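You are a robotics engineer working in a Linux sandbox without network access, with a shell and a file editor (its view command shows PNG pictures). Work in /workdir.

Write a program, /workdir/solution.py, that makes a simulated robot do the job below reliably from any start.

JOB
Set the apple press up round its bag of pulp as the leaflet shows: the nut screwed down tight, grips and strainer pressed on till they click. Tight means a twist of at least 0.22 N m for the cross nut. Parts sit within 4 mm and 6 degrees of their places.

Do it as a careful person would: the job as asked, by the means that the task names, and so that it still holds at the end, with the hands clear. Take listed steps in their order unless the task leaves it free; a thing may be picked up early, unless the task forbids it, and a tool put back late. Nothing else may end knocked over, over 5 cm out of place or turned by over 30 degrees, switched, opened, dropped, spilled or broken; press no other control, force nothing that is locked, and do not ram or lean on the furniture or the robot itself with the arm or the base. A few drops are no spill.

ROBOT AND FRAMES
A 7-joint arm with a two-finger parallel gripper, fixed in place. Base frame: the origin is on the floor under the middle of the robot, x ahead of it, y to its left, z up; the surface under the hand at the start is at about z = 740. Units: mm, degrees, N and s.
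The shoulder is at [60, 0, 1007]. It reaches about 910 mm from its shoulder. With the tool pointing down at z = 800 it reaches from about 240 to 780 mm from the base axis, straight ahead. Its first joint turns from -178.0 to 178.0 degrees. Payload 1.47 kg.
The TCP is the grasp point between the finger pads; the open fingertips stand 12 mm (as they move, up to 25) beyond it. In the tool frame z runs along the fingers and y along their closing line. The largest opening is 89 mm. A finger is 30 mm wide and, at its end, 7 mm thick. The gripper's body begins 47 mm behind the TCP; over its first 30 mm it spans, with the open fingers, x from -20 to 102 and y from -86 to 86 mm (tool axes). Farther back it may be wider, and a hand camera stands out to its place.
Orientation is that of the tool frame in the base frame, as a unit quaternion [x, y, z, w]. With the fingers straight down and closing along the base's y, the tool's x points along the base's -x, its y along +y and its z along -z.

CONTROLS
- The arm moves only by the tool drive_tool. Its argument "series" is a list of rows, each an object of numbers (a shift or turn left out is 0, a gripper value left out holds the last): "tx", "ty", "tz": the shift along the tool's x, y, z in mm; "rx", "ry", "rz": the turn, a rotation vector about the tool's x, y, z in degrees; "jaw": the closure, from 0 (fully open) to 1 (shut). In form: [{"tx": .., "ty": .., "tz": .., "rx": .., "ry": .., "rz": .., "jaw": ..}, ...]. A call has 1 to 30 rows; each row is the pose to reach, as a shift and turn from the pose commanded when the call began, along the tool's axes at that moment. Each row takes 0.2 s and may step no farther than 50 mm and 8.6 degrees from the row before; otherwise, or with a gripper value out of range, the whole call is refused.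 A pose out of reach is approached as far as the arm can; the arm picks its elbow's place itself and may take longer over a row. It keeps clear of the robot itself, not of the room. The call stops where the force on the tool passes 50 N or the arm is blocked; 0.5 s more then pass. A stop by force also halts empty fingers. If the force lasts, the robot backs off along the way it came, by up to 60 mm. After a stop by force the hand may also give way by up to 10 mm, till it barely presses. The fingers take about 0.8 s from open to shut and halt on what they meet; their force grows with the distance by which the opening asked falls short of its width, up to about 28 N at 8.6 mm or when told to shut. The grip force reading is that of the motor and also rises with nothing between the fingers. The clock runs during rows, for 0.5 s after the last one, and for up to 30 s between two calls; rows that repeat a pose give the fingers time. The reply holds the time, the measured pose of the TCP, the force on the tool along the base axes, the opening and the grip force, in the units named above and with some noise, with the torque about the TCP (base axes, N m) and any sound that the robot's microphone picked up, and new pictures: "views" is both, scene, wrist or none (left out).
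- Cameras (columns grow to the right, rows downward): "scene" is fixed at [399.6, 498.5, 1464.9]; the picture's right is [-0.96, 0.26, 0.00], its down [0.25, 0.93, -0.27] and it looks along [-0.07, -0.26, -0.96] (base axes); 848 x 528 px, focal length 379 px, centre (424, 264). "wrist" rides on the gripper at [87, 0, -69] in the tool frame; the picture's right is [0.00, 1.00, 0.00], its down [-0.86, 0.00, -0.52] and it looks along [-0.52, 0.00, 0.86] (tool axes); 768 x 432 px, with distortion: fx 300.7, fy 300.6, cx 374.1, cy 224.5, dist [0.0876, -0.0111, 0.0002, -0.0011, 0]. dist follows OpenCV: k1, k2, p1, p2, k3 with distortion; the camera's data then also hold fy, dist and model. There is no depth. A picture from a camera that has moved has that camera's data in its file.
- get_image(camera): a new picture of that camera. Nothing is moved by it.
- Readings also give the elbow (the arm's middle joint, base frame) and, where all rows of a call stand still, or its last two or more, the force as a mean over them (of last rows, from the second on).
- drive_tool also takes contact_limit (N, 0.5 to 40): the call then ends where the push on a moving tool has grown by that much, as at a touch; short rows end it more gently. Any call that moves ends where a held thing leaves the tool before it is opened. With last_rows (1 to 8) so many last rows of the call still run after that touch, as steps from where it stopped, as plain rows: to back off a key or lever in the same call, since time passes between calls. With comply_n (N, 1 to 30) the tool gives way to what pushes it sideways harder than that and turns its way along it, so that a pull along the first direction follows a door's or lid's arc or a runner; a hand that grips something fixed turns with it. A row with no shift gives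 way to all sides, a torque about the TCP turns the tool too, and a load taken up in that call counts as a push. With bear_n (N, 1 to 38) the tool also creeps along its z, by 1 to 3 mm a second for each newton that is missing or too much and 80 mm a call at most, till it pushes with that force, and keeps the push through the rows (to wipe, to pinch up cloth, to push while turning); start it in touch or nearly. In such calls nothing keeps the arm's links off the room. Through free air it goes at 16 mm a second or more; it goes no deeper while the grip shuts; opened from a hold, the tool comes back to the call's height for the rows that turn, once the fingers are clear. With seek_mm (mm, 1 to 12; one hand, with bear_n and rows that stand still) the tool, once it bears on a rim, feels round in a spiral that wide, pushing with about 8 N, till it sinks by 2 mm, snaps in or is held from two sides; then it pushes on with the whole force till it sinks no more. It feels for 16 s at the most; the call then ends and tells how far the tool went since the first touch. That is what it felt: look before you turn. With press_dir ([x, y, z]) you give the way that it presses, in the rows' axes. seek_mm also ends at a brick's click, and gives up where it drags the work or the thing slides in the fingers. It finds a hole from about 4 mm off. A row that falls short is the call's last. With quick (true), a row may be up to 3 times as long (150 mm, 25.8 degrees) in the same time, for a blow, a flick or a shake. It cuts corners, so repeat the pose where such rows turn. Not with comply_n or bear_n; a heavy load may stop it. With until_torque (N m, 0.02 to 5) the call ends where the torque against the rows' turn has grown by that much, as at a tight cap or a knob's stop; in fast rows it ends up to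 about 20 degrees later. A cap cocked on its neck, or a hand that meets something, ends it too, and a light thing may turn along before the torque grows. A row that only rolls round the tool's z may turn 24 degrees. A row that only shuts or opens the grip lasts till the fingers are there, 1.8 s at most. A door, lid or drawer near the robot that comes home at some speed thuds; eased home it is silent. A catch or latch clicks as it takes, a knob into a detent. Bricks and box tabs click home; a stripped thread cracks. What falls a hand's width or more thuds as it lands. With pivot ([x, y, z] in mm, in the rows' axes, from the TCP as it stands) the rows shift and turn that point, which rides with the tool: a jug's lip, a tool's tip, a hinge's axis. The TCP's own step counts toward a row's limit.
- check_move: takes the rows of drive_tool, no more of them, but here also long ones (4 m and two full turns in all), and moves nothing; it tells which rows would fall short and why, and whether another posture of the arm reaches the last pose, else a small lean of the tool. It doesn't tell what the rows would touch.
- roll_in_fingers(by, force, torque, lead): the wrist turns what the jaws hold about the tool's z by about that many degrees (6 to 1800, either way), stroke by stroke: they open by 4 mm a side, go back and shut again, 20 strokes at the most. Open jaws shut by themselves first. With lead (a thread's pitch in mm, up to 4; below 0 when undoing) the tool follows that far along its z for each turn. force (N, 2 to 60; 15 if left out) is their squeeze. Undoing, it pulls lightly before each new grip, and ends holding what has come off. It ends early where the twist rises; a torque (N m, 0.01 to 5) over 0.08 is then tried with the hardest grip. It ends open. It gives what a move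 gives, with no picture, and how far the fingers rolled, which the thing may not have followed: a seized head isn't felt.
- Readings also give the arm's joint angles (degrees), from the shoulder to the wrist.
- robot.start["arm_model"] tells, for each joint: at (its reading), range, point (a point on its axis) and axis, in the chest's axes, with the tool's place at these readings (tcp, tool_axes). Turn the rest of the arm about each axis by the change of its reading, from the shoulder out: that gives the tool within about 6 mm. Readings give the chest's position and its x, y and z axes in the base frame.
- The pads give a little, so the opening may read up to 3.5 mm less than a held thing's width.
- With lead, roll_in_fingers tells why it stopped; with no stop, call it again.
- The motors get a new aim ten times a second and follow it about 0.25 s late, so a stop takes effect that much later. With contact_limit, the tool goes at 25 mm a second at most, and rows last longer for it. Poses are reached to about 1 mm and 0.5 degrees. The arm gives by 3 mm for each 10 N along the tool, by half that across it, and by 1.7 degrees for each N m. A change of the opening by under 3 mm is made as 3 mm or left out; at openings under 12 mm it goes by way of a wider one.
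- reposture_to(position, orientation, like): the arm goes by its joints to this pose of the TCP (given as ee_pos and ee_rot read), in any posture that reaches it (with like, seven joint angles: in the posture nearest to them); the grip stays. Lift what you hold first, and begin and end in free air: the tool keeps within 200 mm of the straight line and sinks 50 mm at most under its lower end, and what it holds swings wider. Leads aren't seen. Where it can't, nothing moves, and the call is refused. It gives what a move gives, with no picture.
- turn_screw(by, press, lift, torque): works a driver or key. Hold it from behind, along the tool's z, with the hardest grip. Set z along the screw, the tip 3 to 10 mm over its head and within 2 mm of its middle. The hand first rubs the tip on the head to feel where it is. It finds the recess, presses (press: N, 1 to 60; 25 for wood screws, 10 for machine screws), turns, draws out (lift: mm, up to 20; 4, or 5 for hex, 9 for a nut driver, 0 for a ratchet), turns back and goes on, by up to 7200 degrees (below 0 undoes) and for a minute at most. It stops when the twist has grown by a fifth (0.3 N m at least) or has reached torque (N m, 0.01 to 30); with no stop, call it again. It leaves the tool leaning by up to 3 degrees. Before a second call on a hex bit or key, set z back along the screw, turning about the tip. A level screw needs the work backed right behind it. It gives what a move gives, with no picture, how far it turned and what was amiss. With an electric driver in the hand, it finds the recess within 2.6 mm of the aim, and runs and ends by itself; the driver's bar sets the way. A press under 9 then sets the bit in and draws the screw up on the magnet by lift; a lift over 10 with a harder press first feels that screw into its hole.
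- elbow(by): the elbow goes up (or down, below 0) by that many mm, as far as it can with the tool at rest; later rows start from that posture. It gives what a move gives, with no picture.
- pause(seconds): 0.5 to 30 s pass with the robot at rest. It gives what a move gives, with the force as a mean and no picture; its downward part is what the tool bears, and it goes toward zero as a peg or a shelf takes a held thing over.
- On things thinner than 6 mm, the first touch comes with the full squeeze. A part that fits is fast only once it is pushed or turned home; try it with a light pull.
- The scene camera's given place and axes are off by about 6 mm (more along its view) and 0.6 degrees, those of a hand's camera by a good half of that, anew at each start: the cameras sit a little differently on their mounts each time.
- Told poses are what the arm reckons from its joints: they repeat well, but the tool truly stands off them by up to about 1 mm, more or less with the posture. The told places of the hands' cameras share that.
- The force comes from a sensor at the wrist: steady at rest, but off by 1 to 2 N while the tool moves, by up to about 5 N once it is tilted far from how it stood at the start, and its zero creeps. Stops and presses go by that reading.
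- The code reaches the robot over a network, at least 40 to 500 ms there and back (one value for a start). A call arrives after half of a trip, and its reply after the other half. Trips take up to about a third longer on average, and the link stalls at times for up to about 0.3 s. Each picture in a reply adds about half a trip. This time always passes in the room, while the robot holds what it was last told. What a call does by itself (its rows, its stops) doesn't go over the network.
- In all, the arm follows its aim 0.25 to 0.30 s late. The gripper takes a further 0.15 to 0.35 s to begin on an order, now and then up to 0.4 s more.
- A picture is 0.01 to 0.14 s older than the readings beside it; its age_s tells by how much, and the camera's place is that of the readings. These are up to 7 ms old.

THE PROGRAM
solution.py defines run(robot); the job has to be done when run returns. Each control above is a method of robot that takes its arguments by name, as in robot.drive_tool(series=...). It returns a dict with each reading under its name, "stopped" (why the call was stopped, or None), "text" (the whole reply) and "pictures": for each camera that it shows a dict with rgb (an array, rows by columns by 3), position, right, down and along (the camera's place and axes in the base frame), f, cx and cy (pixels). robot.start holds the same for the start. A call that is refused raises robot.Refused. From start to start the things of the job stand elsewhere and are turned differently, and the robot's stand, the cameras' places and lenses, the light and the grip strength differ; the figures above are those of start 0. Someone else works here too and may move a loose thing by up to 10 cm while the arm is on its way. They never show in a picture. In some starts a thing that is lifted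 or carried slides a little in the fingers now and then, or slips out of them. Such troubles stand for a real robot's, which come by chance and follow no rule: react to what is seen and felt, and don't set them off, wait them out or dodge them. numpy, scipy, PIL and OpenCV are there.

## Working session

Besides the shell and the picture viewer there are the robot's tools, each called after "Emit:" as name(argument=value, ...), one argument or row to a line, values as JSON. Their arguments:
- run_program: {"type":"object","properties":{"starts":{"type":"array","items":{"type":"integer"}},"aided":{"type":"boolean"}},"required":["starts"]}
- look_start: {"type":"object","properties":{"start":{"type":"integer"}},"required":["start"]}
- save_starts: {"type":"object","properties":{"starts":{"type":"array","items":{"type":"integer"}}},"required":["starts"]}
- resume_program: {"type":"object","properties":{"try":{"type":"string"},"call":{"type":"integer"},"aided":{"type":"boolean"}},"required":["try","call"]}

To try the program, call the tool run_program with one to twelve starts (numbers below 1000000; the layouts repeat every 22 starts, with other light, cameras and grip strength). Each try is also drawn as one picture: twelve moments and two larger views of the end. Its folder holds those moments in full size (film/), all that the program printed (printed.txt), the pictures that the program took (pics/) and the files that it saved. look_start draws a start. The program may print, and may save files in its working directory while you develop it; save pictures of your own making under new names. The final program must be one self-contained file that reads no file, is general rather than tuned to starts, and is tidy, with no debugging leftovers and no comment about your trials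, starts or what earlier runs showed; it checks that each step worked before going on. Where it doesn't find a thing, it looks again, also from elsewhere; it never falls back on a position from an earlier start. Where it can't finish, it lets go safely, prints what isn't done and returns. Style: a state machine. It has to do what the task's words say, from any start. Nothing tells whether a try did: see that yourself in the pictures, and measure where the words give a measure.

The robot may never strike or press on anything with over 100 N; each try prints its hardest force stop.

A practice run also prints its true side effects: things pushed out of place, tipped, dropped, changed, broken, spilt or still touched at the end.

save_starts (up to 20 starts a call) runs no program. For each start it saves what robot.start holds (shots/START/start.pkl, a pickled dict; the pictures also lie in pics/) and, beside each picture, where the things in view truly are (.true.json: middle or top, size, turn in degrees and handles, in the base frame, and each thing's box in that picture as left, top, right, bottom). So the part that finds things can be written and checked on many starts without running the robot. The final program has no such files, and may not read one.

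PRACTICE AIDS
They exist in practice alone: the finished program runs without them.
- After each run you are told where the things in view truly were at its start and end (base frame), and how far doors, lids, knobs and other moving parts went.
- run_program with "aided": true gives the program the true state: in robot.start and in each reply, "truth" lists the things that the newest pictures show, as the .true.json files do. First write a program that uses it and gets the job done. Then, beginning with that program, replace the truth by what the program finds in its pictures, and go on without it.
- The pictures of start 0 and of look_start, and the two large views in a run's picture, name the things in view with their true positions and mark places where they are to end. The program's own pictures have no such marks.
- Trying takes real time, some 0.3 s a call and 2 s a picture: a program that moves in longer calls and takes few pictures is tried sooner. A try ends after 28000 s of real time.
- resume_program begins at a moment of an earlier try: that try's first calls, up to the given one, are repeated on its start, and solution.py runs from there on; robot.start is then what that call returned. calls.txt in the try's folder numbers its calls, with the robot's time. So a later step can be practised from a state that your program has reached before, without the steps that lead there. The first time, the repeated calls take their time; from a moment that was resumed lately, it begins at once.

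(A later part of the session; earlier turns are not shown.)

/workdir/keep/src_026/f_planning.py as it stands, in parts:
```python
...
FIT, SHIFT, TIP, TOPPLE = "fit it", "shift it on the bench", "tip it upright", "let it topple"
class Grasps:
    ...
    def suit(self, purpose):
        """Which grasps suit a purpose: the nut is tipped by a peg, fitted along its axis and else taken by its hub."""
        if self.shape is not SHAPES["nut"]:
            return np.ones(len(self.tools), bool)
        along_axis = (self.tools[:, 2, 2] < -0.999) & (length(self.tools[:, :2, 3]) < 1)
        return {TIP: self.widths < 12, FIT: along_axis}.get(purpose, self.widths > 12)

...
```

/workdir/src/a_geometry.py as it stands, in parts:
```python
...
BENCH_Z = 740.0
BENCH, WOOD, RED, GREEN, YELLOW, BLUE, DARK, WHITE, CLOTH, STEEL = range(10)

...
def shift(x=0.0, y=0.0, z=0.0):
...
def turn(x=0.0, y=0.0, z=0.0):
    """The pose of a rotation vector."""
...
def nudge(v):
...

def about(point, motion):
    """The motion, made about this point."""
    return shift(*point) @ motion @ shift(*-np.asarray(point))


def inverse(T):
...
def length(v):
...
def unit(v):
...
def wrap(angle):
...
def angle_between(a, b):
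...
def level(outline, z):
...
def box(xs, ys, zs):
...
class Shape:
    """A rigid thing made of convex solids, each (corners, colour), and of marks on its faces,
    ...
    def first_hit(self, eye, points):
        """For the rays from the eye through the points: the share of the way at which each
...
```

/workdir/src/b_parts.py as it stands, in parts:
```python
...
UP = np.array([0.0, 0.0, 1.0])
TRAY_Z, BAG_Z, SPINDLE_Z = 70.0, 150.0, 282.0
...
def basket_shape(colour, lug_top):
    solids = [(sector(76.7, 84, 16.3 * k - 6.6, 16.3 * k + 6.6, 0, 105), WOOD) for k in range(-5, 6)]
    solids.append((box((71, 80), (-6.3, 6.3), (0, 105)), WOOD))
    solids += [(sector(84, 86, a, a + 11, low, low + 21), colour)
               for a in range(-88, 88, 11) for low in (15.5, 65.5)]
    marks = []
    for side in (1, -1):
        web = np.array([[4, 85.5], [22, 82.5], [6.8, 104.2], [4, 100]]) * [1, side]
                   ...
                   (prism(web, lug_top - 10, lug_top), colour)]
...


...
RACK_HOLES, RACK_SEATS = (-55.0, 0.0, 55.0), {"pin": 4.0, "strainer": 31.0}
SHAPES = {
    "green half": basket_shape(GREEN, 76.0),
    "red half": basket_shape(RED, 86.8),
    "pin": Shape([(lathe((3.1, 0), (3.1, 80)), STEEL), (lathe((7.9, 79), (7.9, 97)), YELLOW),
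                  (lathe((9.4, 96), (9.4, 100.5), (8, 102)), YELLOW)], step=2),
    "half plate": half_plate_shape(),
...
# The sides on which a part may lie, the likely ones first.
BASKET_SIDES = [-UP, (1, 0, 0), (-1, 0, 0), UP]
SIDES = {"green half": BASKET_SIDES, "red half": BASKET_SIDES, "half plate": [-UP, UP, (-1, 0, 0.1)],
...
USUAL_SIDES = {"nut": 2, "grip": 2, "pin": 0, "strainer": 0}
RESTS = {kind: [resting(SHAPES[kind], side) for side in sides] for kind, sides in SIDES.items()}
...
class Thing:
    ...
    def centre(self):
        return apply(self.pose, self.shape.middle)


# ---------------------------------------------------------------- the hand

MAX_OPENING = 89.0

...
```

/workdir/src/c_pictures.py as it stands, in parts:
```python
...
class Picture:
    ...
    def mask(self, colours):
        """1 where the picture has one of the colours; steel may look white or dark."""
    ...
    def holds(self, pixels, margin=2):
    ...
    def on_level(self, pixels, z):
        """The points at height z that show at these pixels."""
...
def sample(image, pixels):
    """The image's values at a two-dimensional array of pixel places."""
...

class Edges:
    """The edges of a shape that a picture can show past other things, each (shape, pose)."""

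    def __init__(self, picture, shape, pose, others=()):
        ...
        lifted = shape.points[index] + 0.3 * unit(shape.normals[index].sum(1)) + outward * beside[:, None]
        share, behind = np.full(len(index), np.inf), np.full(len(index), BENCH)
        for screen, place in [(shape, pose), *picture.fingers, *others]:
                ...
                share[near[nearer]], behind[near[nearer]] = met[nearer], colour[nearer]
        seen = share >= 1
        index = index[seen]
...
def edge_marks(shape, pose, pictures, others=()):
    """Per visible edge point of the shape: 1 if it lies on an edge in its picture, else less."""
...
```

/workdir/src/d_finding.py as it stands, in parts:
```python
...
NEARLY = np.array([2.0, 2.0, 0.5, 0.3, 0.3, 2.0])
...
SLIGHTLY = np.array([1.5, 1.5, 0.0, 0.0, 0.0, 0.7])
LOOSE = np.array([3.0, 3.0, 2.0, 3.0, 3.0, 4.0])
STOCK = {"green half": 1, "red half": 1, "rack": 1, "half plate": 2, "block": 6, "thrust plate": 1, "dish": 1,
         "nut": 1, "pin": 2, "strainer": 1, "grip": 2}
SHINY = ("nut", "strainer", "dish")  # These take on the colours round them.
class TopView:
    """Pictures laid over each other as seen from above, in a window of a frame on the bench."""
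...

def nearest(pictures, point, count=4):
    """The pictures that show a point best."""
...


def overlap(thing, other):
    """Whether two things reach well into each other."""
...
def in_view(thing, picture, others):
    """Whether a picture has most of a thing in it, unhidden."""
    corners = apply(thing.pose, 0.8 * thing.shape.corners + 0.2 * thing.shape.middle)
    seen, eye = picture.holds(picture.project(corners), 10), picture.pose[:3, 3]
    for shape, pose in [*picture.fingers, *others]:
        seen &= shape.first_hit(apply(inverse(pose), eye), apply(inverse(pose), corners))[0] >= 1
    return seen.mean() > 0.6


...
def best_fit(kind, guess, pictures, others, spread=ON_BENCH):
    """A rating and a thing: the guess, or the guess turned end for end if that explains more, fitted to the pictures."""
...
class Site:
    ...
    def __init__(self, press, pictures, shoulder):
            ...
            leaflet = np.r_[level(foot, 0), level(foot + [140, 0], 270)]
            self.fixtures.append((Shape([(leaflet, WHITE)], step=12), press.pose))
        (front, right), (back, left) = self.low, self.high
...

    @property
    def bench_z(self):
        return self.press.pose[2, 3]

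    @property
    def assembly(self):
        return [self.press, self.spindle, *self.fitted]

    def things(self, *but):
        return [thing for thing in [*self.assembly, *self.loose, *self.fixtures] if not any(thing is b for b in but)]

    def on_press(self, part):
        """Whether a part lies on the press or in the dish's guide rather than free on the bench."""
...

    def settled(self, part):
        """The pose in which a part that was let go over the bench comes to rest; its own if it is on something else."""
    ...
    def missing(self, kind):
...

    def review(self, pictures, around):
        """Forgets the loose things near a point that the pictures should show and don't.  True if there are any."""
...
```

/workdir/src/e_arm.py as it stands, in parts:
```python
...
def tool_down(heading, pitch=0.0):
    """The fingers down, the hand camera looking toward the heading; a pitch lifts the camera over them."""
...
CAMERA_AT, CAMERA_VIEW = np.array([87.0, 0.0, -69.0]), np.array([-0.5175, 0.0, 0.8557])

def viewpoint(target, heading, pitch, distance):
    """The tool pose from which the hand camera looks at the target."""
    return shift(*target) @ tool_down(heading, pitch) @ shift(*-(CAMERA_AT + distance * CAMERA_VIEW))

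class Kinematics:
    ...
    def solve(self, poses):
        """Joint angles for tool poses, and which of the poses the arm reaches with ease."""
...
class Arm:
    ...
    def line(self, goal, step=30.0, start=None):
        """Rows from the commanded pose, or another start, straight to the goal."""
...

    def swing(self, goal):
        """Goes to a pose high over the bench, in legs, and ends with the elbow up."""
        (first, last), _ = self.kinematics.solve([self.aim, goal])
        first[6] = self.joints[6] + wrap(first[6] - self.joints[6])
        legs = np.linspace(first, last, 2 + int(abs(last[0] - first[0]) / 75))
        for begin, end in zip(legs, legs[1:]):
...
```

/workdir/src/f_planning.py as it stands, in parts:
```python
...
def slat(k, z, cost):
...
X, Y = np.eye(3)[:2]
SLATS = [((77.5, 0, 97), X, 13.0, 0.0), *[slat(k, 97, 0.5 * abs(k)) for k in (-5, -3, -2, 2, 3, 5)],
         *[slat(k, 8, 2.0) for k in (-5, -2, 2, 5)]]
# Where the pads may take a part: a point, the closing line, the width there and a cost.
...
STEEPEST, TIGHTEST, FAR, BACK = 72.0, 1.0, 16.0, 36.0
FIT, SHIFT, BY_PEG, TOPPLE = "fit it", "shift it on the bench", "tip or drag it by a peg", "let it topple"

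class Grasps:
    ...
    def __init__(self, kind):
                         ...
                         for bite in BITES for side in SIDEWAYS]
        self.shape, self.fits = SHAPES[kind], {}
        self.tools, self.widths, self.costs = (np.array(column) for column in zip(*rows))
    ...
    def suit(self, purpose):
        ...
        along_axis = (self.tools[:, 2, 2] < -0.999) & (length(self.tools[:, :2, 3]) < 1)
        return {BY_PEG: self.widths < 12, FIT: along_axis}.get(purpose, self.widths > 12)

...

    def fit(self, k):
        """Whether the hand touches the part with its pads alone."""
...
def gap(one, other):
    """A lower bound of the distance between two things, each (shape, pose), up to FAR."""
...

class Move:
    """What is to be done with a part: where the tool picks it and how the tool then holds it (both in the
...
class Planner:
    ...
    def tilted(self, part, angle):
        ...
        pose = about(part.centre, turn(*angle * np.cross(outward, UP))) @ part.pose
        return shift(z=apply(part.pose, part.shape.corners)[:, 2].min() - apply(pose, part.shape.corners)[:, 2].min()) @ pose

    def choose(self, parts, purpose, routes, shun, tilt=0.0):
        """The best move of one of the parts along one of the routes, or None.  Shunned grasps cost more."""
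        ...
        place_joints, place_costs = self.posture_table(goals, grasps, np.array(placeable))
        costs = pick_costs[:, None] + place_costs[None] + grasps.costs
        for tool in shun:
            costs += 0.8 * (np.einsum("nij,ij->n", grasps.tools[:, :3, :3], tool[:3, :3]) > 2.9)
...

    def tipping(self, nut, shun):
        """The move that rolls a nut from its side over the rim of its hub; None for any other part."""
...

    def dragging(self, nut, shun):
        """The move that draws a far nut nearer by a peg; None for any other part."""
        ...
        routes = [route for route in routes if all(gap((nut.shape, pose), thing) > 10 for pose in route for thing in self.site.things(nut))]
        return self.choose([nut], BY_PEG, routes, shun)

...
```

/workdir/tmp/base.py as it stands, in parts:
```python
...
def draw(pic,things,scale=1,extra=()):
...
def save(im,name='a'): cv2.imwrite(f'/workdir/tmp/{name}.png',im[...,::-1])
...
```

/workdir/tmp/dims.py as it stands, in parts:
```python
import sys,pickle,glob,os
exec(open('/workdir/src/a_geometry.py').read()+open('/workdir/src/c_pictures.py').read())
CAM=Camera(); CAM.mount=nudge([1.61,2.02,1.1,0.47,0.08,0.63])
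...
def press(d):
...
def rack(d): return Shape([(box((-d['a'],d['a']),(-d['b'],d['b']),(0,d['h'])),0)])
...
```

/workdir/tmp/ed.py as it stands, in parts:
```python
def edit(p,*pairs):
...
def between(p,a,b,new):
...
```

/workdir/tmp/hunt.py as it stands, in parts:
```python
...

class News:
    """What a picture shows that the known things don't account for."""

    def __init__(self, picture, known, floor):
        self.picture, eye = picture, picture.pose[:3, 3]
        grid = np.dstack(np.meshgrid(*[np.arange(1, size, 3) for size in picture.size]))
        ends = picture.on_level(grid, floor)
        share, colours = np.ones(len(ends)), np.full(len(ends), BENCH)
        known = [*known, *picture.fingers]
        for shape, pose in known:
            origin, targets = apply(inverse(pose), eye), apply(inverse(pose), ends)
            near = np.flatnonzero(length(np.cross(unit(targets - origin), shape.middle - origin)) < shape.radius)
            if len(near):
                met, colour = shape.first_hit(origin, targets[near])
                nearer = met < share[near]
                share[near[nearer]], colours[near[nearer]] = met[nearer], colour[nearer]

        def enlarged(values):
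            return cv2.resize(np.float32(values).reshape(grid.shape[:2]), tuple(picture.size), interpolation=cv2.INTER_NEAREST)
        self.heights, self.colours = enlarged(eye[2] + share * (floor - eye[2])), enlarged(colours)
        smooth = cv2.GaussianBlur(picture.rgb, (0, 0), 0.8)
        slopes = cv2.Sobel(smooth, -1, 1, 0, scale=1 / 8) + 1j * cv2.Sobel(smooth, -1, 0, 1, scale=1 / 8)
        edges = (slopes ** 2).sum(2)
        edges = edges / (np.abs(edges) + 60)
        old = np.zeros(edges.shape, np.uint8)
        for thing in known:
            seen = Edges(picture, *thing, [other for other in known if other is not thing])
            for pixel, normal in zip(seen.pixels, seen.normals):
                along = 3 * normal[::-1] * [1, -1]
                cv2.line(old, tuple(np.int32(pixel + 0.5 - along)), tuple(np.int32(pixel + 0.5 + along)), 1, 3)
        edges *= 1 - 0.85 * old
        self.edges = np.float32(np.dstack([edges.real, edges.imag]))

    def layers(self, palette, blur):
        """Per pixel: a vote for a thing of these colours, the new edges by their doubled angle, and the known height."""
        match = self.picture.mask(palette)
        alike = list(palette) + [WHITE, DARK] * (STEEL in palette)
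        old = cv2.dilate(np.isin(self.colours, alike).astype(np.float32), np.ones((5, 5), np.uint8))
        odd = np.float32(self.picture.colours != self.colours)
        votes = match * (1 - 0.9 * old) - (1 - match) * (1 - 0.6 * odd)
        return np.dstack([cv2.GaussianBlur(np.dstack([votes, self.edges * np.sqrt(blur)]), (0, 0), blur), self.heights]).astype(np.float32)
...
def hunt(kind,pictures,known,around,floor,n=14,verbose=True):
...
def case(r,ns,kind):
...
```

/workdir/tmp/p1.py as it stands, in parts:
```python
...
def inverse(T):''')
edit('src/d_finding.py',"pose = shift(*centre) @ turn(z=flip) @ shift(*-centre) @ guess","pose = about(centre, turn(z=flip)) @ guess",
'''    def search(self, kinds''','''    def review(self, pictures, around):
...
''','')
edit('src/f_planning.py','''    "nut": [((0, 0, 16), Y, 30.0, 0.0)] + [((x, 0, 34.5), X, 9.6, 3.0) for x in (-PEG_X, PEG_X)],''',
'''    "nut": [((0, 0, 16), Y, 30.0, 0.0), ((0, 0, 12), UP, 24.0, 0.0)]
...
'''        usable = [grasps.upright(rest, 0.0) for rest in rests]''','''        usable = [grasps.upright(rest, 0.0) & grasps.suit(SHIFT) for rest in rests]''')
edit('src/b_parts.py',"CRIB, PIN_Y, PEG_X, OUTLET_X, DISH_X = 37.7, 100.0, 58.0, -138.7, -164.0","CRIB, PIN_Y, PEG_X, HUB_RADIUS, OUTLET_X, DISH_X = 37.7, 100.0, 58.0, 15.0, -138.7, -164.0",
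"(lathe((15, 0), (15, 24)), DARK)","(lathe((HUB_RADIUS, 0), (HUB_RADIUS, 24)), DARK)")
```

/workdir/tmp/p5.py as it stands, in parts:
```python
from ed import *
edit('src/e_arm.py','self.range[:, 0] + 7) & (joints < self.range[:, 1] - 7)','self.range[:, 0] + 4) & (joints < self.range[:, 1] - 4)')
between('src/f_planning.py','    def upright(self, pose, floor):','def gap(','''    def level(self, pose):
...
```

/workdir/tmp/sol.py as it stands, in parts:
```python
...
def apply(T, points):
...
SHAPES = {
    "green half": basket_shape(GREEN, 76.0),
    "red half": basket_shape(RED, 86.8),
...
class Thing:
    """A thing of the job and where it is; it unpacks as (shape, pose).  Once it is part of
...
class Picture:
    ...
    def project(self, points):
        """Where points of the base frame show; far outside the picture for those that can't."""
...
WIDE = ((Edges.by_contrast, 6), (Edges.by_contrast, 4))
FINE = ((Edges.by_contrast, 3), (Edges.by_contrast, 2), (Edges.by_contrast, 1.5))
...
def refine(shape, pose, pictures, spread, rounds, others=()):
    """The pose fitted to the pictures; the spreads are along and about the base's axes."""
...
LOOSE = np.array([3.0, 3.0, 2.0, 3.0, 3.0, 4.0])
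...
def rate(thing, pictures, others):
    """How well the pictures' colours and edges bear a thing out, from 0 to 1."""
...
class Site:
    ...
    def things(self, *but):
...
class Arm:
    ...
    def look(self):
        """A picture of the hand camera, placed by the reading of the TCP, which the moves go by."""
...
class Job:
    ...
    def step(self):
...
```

View /workdir/tmp/a.png

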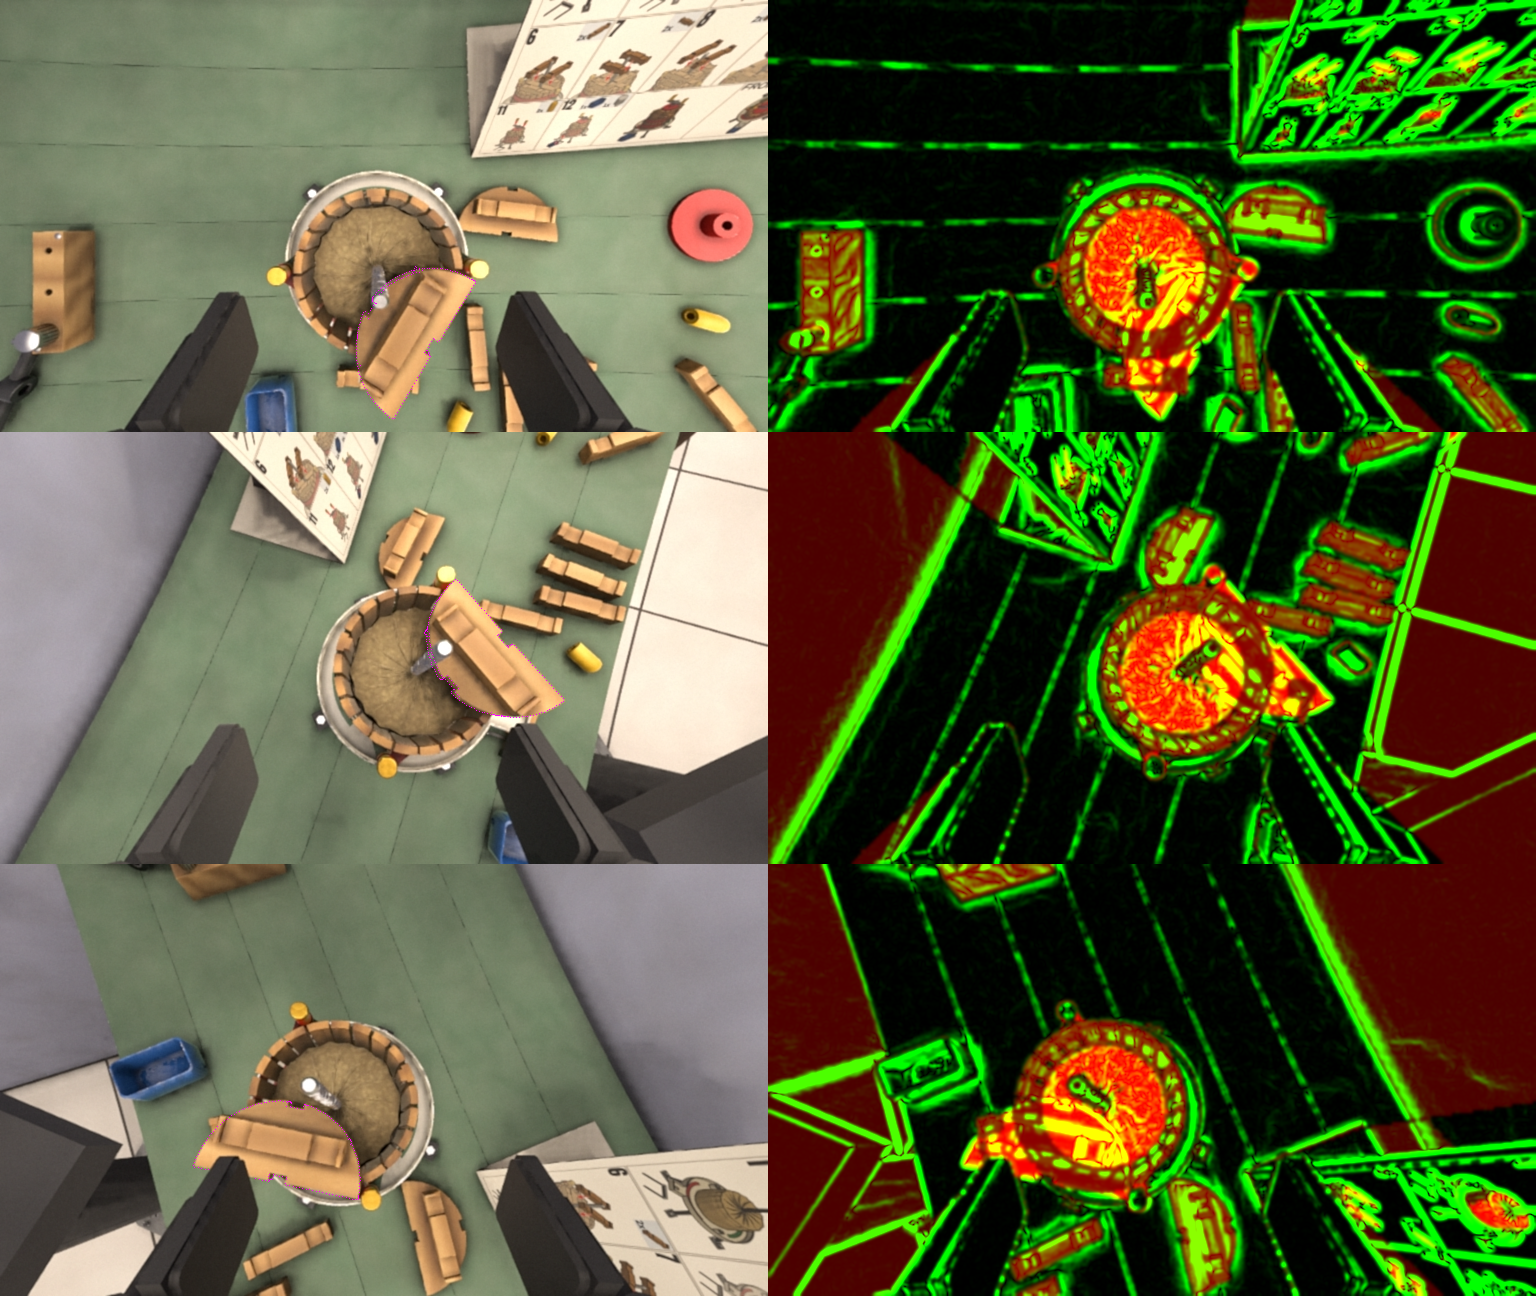

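```bash
cd /workdir/tmp; export OMP_NUM_THREADS=1; python3 - <<'E'
from hunt import *
pics,site=case('032_start73',[91,95,99],'green half')
out,news=hunt('green half',pics,site.things(),np.array([450,600.]),site.bench_z,6,False)
best=max(out,key=lambda o:o[0]**2*o[1])[4]
p=look('032_start73',103)['pic']
T=refine(best.shape,best.pose,[p],LOOSE,WIDE+FINE);print(rate(Thing('green half',T),[p],[]),T[2])
im=draw(p,[],3)
for z in range(70,106,5):
    for y in(-6.3,6.3):
        q=p.project(apply(T,(71,y,z)));cv2.circle(im,tuple(((q+.5)*3).astype(int)),2,(0,255,255),-1)
        if y>0: cv2.putText(im,str(z),tuple(((q+.5)*3+[8,4]).astype(int)),0,.4,(255,255,255))
im2=draw(p,[(best.shape,T)],3)
save(np.vstack([im[:330,:1350],im2[:800,:1350]]))
E
```

```text
0.6939495432373903 [ -1.    -0.07   0.   824.75]
```

View /workdir/tmp/a.png

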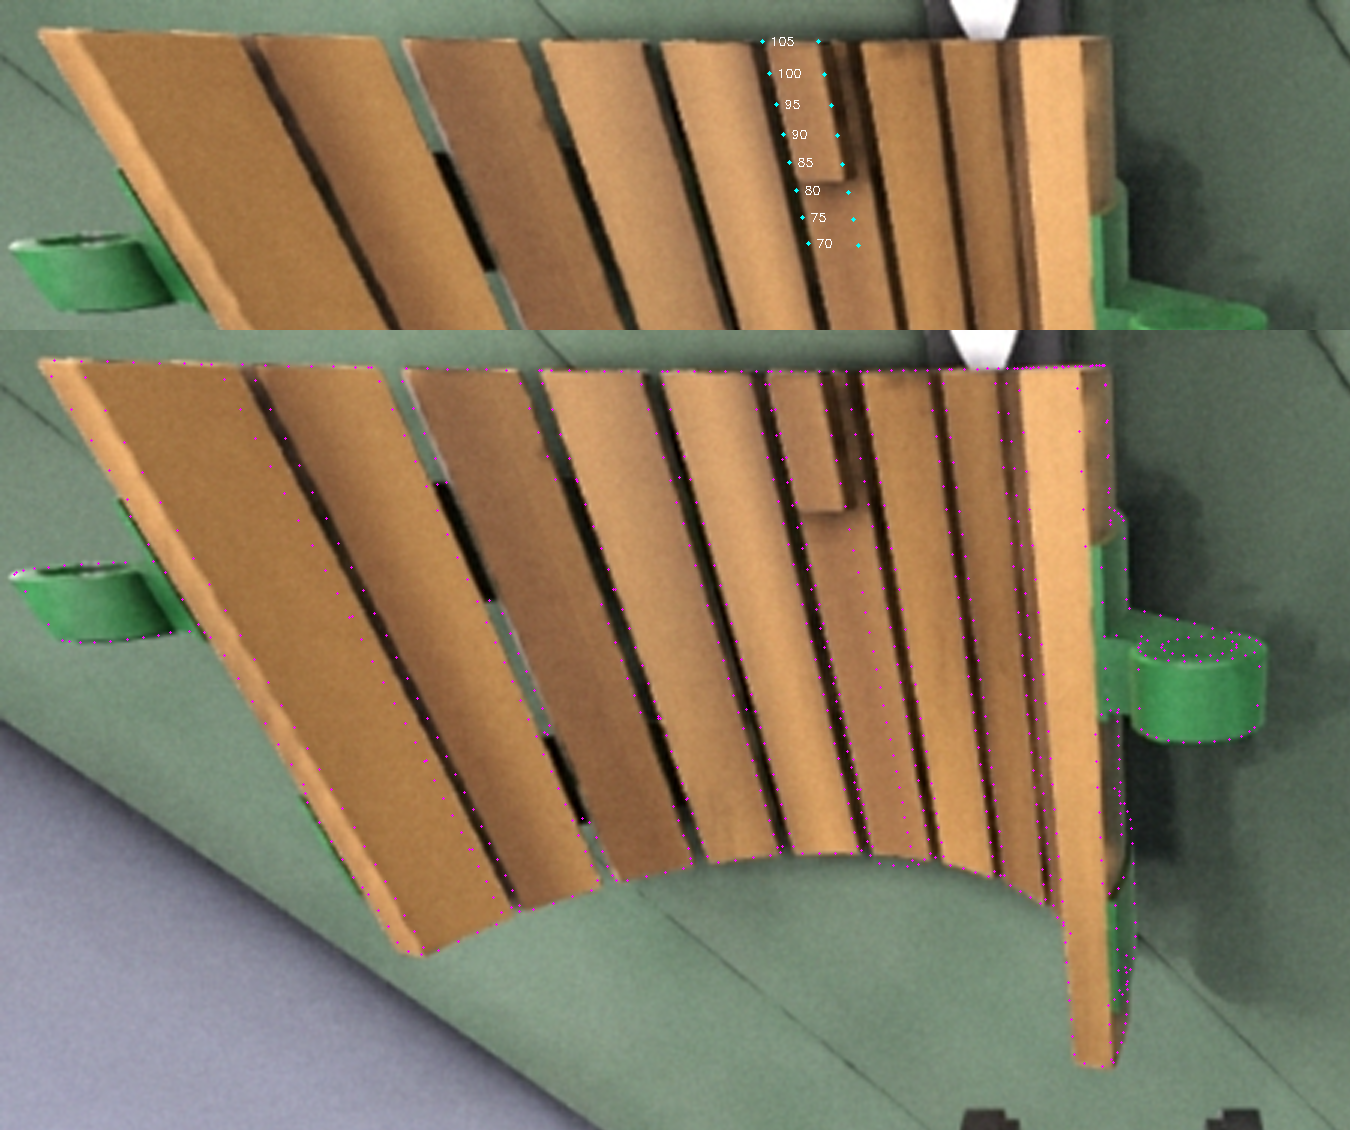

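```bash
cd /workdir/tmp && cat > e1.py <<'E'
from ed import *
edit('src/a_geometry.py','DARK, WHITE, CLOTH, STEEL = range(10)','DARK, WHITE, CLOTH, STEEL, PAPER = range(11)',
'''def about(point, motion):''','''def nudges(vectors):
    """nudge() for many vectors at once."""
    poses = np.tile(np.eye(4), (len(vectors), 1, 1))
    poses[:, :3, :3], poses[:, :3, 3] = Rotation.from_rotvec(vectors[:, 3:], degrees=True).as_matrix(), vectors[:, :3]
    return poses


def about(point, motion):''')
edit('src/b_parts.py','box((71, 80), (-6.3, 6.3), (0, 105))','box((71, 80), (-5.8, 5.8), (82, 105))',
'BASKET_SIDES = [','HALVES = ("green half", "red half")\nBASKET_SIDES = [',
'''        return apply(self.pose, self.shape.middle)
''','''        return apply(self.pose, self.shape.middle)

    @property
    def heights(self):
        return apply(self.pose, self.shape.corners)[:, 2]
''')
edit('src/d_finding.py','''LOOSE = np.array([3.0, 3.0, 2.0, 3.0, 3.0, 4.0])
''','''LOOSE = np.array([3.0, 3.0, 2.0, 3.0, 3.0, 4.0])
ANYHOW = np.array([5.0, 5.0, 5.0, 6.0, 6.0, 6.0])
''','''def nearest(pictures, point, count=4):''','''class News:
    """What a picture shows that the known things don't account for."""

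    def __init__(self, picture, known, floor):
        self.picture, self.blurred = picture, {}
        known, eye = [*known, *picture.fingers], picture.pose[:3, 3]
        grid = np.dstack(np.meshgrid(*[np.arange(1, size, 3) for size in picture.size]))
        ends = picture.on_level(grid, floor)
        share, colours = first_met(known, eye, ends)
        self.heights, self.colours = (cv2.resize(np.float32(values).reshape(grid.shape[:2]), picture.size.tolist(), None, 0, 0, cv2.INTER_NEAREST)
                                      for values in (eye[2] + np.minimum(share, 1) * (floor - eye[2]), colours))
        old = np.uint8(self.colours == PAPER)
        for thing in known:
            seen = Edges(picture, *thing, [other for other in known if other is not thing])
            for pixel, along in zip(seen.pixels + 0.5, seen.normals[:, ::-1] * [3, -3]):
                cv2.line(old, np.int32(pixel - along).tolist(), np.int32(pixel + along).tolist(), 1, 3)
        smooth = cv2.GaussianBlur(picture.rgb, (0, 0), 0.8)
        doubled = ((cv2.Sobel(smooth, -1, 1, 0) + 1j * cv2.Sobel(smooth, -1, 0, 1)) ** 2).sum(2)
        self.edges = doubled / (np.abs(doubled) + 3800) * (1 - 0.85 * old)

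    def layers(self, palette, blur):
        """Per pixel: a vote for a thing of these colours, the new edges by their doubled angle, and the known height."""
        if (*palette, blur) not in self.blurred:
            alike = [*palette, PAPER] + [WHITE, DARK] * (STEEL in palette) + [CLOTH] * (WOOD in palette)
            match, old = self.picture.mask(palette), cv2.dilate(np.float32(np.isin(self.colours, alike)), np.ones((5, 5), np.uint8))
            votes = match * (1 - 0.9 * old) - (1 - match) * (1 - 0.6 * (self.picture.colours != self.colours))
            layers = np.dstack([votes, self.edges.real * np.sqrt(blur), self.edges.imag * np.sqrt(blur)])
            self.blurred[(*palette, blur)] = np.float32(np.dstack([cv2.GaussianBlur(layers, (0, 0), blur), self.heights]))
        return self.blurred[(*palette, blur)]

    def at(self, points, palette, blur):
        """For a two-dimensional array of points: their pixels, and the votes and edges there unless they are hidden."""
        pixels = self.picture.project(points)
        values = sample(self.layers(palette, blur), pixels)
        values *= values[..., 3:] < points[..., 2:] + 6
        return pixels, values[..., 0], values[..., 1] + 1j * values[..., 2]


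class Hunt:
    """Seeks a part that may lie any way and on anything: it tries many poses, and improves the best step by step."""
    # Per round: the share of the first poses that is kept, the size of a step, and the blur of the pictures.
    ROUNDS = ((0.1, 9, 3), (0.05, 7, 3), (0.025, 5, 3), (0.016, 4, 2), (0.01, 3, 2), (0.007, 2, 1.5), (0.005, 1.5, 1.5), (0.005, 1, 1.5))

    def __init__(self, kind, news):
        self.kind, self.shape, self.news, self.random = kind, SHAPES[kind], news, np.random.default_rng(0)
        odds = 1 + 2.0 * self.shape.sharp
        self.index = self.random.choice(len(odds), 110, False, odds / odds.sum())

    def merits(self, poses, blur=1.5):
        """For each pose, how well the shape lies on new patches of its colours and along new edges."""
        shape, index, total = self.shape, self.index, 0
        turns, sharp = poses[:, :3, :3].transpose(0, 2, 1), shape.sharp[index]
        points = (shape.points[index] - unit(shape.normals[index].sum(1))) @ turns + poses[:, None, :3, 3]
        coloured = np.isin(shape.colours[index], [*shape.palette, -1])
        for news in self.news:
            pixels, votes, edges = news.at(points, shape.palette, blur)
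            along = unit(news.picture.project(points + shape.tangents[index] @ turns) - pixels) @ [1, 1j]
            eyes = unit(np.einsum("nij,nj->ni", turns, news.picture.pose[:3, 3] - points.mean(1)))
            facing = np.einsum("mkj,nj->knm", shape.normals[index], eyes)
            shown = np.where(sharp, facing.max(0) > 0, (facing.max(0) > -0.4) & (facing.min(0) < 0.4))
            total += votes[:, coloured].mean(1) - 1.5 * ((edges * along.conj() ** 2).real * shown).sum(1) / (shown.sum(1) + 5)
        return total / len(self.news)

    def scattered(self, frame, low, high, count=12000):
        """Poses that touch the likely spots over a window of a frame on the bench; half of them lie level."""
        shape, random = self.shape, self.random
        spots = apply(frame, np.dstack([random.uniform(low, high, (800, 500, 2)), 330 * random.random((800, 500)) ** 2]))
        votes = sum(news.at(spots, shape.palette, 1.5)[1] for news in self.news).ravel()
        spots = spots.reshape(-1, 3)[np.argsort(-votes - random.gumbel(0, 0.3, len(votes)))[:1500]]
        poses = nudges(random.uniform(-180, 180, (count, 6)) * np.eye(6)[5]) @ random.choice(RESTS[self.kind], count)
        poses[::2, :3, :3] = Rotation.from_quat(random.normal(size=(count // 2, 4))).as_matrix()
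        anchors = random.choice(shape.points[np.isin(shape.colours, shape.palette)], count)
        poses[:, :3, 3] = random.choice(spots, count) - np.einsum("nij,nj->ni", poses[:, :3, :3], anchors)
        return poses

    def shaken(self, poses, size, copies):
        """Copies of each pose, all but the first moved at random by about this much."""
        steps = self.random.normal(size=(len(poses) * copies, 6)) * np.repeat([size, 100 * size / self.shape.radius], 3)
        steps *= self.random.uniform(0.2, 1, (len(steps), 1))
        steps[::copies] = 0
        return np.repeat(poses, copies, 0) @ about(self.shape.balance, nudges(steps))

    def improved(self, poses, count):
        """The best poses that come of these, unlike each other."""
        total, merits, chosen = len(poses), self.merits(poses, 3), []
        for share, size, blur in self.ROUNDS:
            young = self.shaken(poses[np.argsort(-merits)[:int(share * total)]], size, 10)
            merits = self.merits(young, blur).reshape(-1, 10)
            poses, merits = young[10 * np.arange(len(merits)) + merits.argmax(1)], merits.max(1)
        for pose in poses[np.argsort(-merits)]:
            if all(length(apply(pose - other, self.shape.corners)).max() > 8 for other in chosen):
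                chosen.append(pose)
        return chosen[:count]

    def look_alikes(self, pose):
        """The best poses near this one, and near this one turned over in each way."""
        flips = [about(self.shape.balance, turn(*angles)) for angles in [(0, 0, 0), (90, 0, 0), *180 * np.eye(3)]]
        return [found for flip in flips for found in self.improved(self.shaken([pose @ flip], 10, 1200), 3)]


def nearest(pictures, point, count=4):''',
'Shape([(leaflet, WHITE)], step=12)','Shape([(leaflet, PAPER)], step=12)',
'''    def things(self, *but):''','''    @property
    def top(self):
        """The height of the highest part, or of the bag."""
        return max(self.bench_z + BAG_Z, *(thing.heights.max() for thing in [self.press, *self.fitted, *self.loose]))

    def things(self, *but):''',
'''    def on_press(self, part):''','''    def on_bench(self, point, margin):
        """Whether a point is over the bench, that far from its edges."""
        spot = apply(inverse(self.press.pose), point)[:2]
        return min(*(spot - self.low), *(self.high - spot)) > margin

    def on_press(self, part):''')
between('src/d_finding.py','    def review(self, pictures, around):',None,'''    def review(self, pictures, around, least):
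        """Forgets the loose things near a point that the pictures should show and don't bear out.  Gives these."""
        gone = []
        for thing in self.loose:
            others = self.things(thing)
            clear = [picture for picture in pictures if length(thing.centre - around) < 220 and in_view(thing, picture, others)]
            if clear and thing.kind != "rack" and best_fit(thing.kind, thing.pose, clear, others, NEARLY)[0] < least:
                gone.append(thing)
        self.loose = [thing for thing in self.loose if thing not in gone]
        return gone

    def lying(self, kind, rests, pictures, low, high):
        """Ratings and things for the missing ones of a kind: in the rack, or in these resting poses in a window of the bench."""
        known = self.things()
        view = TopView(pictures, self.press.pose, low, high, known)
        guesses = [pose for rest in rests for pose in view.guesses(SHAPES[kind], rest, 2 * self.missing(kind) + 2)]
        guesses += [rack.pose @ shift(x, 0, RACK_SEATS[kind]) for rack in self.loose for x in RACK_HOLES
                    if rack.kind == "rack" and kind in RACK_SEATS]
        return [best_fit(kind, pose, pictures, known) for pose in guesses]

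    def take_stock(self, pictures):
        """Finds the missing things that lie on the bench in their usual ways."""
        for kind in filter(self.missing, STOCK):
            rated = self.lying(kind, RESTS[kind][:USUAL_SIDES.get(kind, 1)], pictures, self.low, self.high)
            for rating, thing in sorted(rated, key=lambda pair: -pair[0]):
                if rating > self.LIKELY and self.missing(kind) and not any(overlap(thing, other) for other in self.things()):
                    self.loose.append(thing)

    def hunt(self, kind, pictures, around=None, guesses=()):
        """Ratings and things for a missing part, however it lies, around a point or anywhere; the likeliest first."""
        low, high, known = self.low - 20, self.high + 20, self.things()
        if around is not None:
            middle = np.clip(apply(inverse(self.press.pose), around)[:2], low, high)
            low, high = np.maximum(low, middle - 260), np.minimum(high, middle + 260)
        hunt, found = Hunt(kind, [News(picture, known, self.bench_z) for picture in pictures]), []

        def add(rated, bonus=0.0):
            for rating, thing in rated:
                lowest = thing.heights.min() - self.bench_z
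                if lowest > -5 and (lowest < 5 or any(gap(thing, other) < 6 for other in known)) and not any(overlap(thing, other) for other in known):
                    marks, merit = edge_marks(*thing, pictures, known).sum(), hunt.merits(thing.pose[None])[0]
                    found.append(((rating + bonus) ** 2 * marks * np.clip(merit + 0.2, 0.01, 0.8), rating, thing))
                    thing.note = np.array([found[-1][0], rating, marks, merit, lowest, bonus])
            found.sort(key=lambda entry: -entry[0])

        def fitted(poses):
            return [best_fit(kind, pose, pictures, known, ANYHOW) for pose in poses]
        add(self.lying(kind, RESTS[kind], pictures, low, high), 0.02)
        add(fitted([*guesses, *hunt.improved(hunt.scattered(self.press.pose, low, high), 14)]))
        if found and around is not None:
            add(fitted(hunt.look_alikes(found[0][2].pose)))
            add([best_fit(kind, self.settled(found[0][2]), pictures, known)], 0.02)
        return [entry[1:] for entry in found]
''')
edit('src/c_pictures.py','''class Edges:''','''def first_met(things, eye, points):
    """For the rays from the eye through the points: the share of the way at which each first meets one of the
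    things, each (shape, pose), and the colour that it meets.  Rays that meet none go on to the bench."""
    share, colours = np.full(len(points), np.inf), np.full(len(points), BENCH)
    for shape, pose in things:
        back = inverse(pose)
        origin, targets = apply(back, eye), apply(back, points)
        near = np.flatnonzero(length(np.cross(unit(targets - origin), shape.middle - origin)) < shape.radius)
        if len(near):
            met, colour = shape.first_hit(origin, targets[near])
            nearer = met < share[near]
            share[near[nearer]], colours[near[nearer]] = met[nearer], colour[nearer]
    return share, colours


class Edges:''')
between('src/c_pictures.py','        share, behind = np.full(len(index), np.inf)','        seen = share >= 1','''        share, behind = first_met([(shape, pose), *picture.fingers, *others], eye, apply(pose, lifted))
''')
edit('src/d_finding.py','''    seen, eye = picture.holds(picture.project(corners), 10), picture.pose[:3, 3]
    for shape, pose in [*picture.fingers, *others]:
        seen &= shape.first_hit(apply(inverse(pose), eye), apply(inverse(pose), corners))[0] >= 1
    return seen.mean() > 0.6''','''    unhidden = first_met([*picture.fingers, *others], picture.pose[:3, 3], corners)[0] >= 1
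    return (unhidden & picture.holds(picture.project(corners), 10)).mean() > 0.6''')

# arm
edit('src/e_arm.py','''def viewpoint(target, heading, pitch, distance):
    """The tool pose from which the hand camera looks at the target."""
    return shift(*target) @ tool_down(heading, pitch) @ shift(*-(CAMERA_AT + distance * CAMERA_VIEW))''',
'''def viewpoint(target, heading, pitch, distance, roll=0.0):
    """The tool pose from which the hand camera looks at the target; a roll turns it about the line of sight."""
    return shift(*target) @ tool_down(heading, pitch) @ turn(*roll * CAMERA_VIEW) @ shift(*-(CAMERA_AT + distance * CAMERA_VIEW))''',
'''    def swing(self, goal):
        """Goes to a pose high over the bench, in legs, and ends with the elbow up."""
        (first, last), _ = self.kinematics.solve([self.aim, goal])
        first[6] = self.joints[6] + wrap(first[6] - self.joints[6])
''','''    def joints_to(self, goal):
        """The joint angles with the elbow up at the commanded pose and at a goal."""
        (first, last), _ = self.kinematics.solve([self.aim, goal])
        first[6] = self.joints[6] + wrap(first[6] - self.joints[6])
        return first, last

    def swing(self, goal):
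        """Goes to a pose high over the bench, in legs, and ends with the elbow up."""
        first, last = self.joints_to(goal)
''')

# planning
edit('src/f_planning.py','''SLATS = [((77.5, 0, 97), X, 13.0, 0.0), *[slat(k, 97, 0.5 * abs(k)) for k in (-5, -3, -2, 2, 3, 5)],
         *[slat(k, 8, 2.0) for k in (-5, -2, 2, 5)]]''','''SLATS = [((77.5, 0, 97), X, 13.0, 0.0), *[slat(k, 97, 0.3) for k in (-5, -4, -3, -2, 2, 3, 4, 5)],
         *[slat(k, 8, 2.0) for k in (-5, -2, 0, 2, 5)], *[slat(k, 46, 1.0) for k in (-5, 5)]]''',
'FIT, SHIFT, BY_PEG, TOPPLE = "fit it", "shift it on the bench", "tip or drag it by a peg", "let it topple"',
'FIT, SHIFT, TIP, TOPPLE = "fit it", "shift it on the bench", "tip or drag it without lifting", "let it topple"',
'{BY_PEG: self.widths < 12,','{TIP: self.widths < 12,',
'return self.choose([nut], BY_PEG, routes, shun)','return self.choose([nut], TIP, routes, shun)',
'''        self.shape, self.fits = SHAPES[kind], {}''','''        self.shape, self.heavy, self.fits = SHAPES[kind], kind in HALVES, {}''',
'''    def fit(self, k):''','''    def twists(self, pose):
        """For each grasp, a cost for the twist of a heavy part's weight about the closing line."""
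        pads = self.tools[:, :3, 3] + self.tools[:, :3, 2] * (self.tips[:, None] - 8)
        levers = np.abs(np.cross(self.shape.balance - pads, self.tools[:, :3, 1]) @ pose[2, :3]) * self.heavy
        return np.where(levers < 42, (levers / 28) ** 2, np.inf)

    def fit(self, k):''',
'''        costs = pick_costs[:, None] + place_costs[None] + grasps.costs
''','''        if purpose != TIP:
            pick_costs += [grasps.twists(origin) for origin in origins]
            place_costs += [grasps.twists(goal) for goal in goals]
        costs = pick_costs[:, None] + place_costs[None] + grasps.costs
''',
'''        return shift(z=apply(part.pose, part.shape.corners)[:, 2].min() - apply(pose, part.shape.corners)[:, 2].min()) @ pose
''','''        return standing_at(part.heights.min(), part.shape, pose)
''',
'''class Move:''','''def standing_at(height, shape, pose):
    """The pose, raised or lowered till the shape's lowest point is at a height."""
    return shift(z=height - apply(pose, shape.corners)[:, 2].min()) @ pose


class Move:''')
between('src/f_planning.py','    def tipping(self, nut, shun):','    def dragging(','''    def tipping(self, part, shun):
        """The move that rolls a nut or a basket half from its side over its bottom rim; None for any other part."""
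        site, shape, bore = self.site, part.shape, part.pose[:3, 2]
        if part.kind not in ("nut", *HALVES) or abs(bore[2]) > 0.7 or part.heights.min() > site.bench_z + 3:
            return None
        axis, angle = unit(np.cross(bore, UP)), angle_between(bore, UP)
        rim = min(apply(part.pose, shape.corners[shape.corners[:, 2] < 0.5]), key=lambda corner: corner[2])
        route = [standing_at(part.heights.min() + 0.6, shape, about(rim, turn(*axis * angle * share)) @ part.pose)
                 for share in np.linspace(0, 1, 10)[1:]]
        if not site.on_bench(apply(route[-1], shape.balance), 0.3 * shape.radius) \\
                or any(gap((shape, pose), thing) < 2 for pose in route[1:] for thing in site.things(part)):
            return None
        return self.choose([part], TIP, [route], shun)

''')
E
python3 e1.py && grep -n "BY_PEG" ../src/*.py; python3 - <<'E'
import sys;sys.path.insert(0,'/workdir/tmp')
from base import *
for k,s in SHAPES.items(): print(k,len(s.points),s.balance,s.radius)
E
grep -h "lifted" ../runs/032_start9[0-4]/log.txt | sort | awk 'NR%6==0' | head -30
```

```text
../src/h_job.py:240:        if move.purpose == BY_PEG:
green half 2306 [50.25 -0.   53.56] 117.71631840292865
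red half 2298 [50.25 -0.   53.99] 120.33857078401621
pin 1320 [-0.    0.   74.97] 51.62363799656123
half plate 794 [34.44  0.   13.46] 84.81453821362086
block 530 [ 0. -0. 12.] 61.948688444550626
thrust plate 539 [-0.01  0.    6.44] 53.8143537053106
nut 1480 [ 0.    0.   14.12] 69.8830451540286
grip 738 [ 0.   -0.   20.99] 25.059928172283335
dish 474 [ 0.   -0.   15.98] 57.89401133288421
strainer 672 [-0.   -0.   23.85] 22.005681084665387
rack 316 [ 0.   0.  21.5] 84.77175237070423
press 2334 [-2.58  0.   99.29] 178.14056838983805
spindle 1680 [ -0.    -0.   214.22] 67.74872692530835
   lifted 14.10 [0.0 0.1 -2.1] [-0.07 0.04 0.00]
   lifted 18.40 [-0.50 0.70 -0.90] [-0.13 -0.09 0.00]
   lifted 18.70 [-0.40 0.00 -0.30] [0.00 -0.06 0.02]
   lifted 2.90 [-0.3 -1.1 -1.2] [0.10 -0.05 -0.02]
   lifted 22.00 [-0.6 0.1 -1.2] [-0.04 -0.06 -0.01]
   lifted 22.00 [0.3 0.0 -1.4] [-0.01 0.04 -0.01]
   lifted 22.00 [0.60 0.50 -0.50] [-0.08 0.08 0.03]
   lifted 22.10 [-0.60 -0.20 -0.50] [0.02 -0.08 0.00]
   lifted 22.10 [-0.80 0.10 -1.00] [-0.03 -0.13 -0.03]
   lifted 22.10 [-2.0 1.8 0.6] [-0.22 -0.13 -0.15]
   lifted 22.10 [0.6 0.0 -1.3] [0.03 0.12 -0.01]
   lifted 23.30 [-0.4 -1.4 -0.5] [0.16 -0.03 -0.04]
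   lifted 24.00 [-0.4 0.3 -3.4] [-0.09 -0.07 0.00]
   lifted 24.00 [2.5 0.5 -2.9] [-0.08 -0.14 -0.09]
   lifted 30.40 [-0.6 0.3 -2.8] [-0.03 -0.11 -0.01]
   lifted 33.60 [-0.9 0.3 -1.9] [-0.04 -0.15 -0.01]
```

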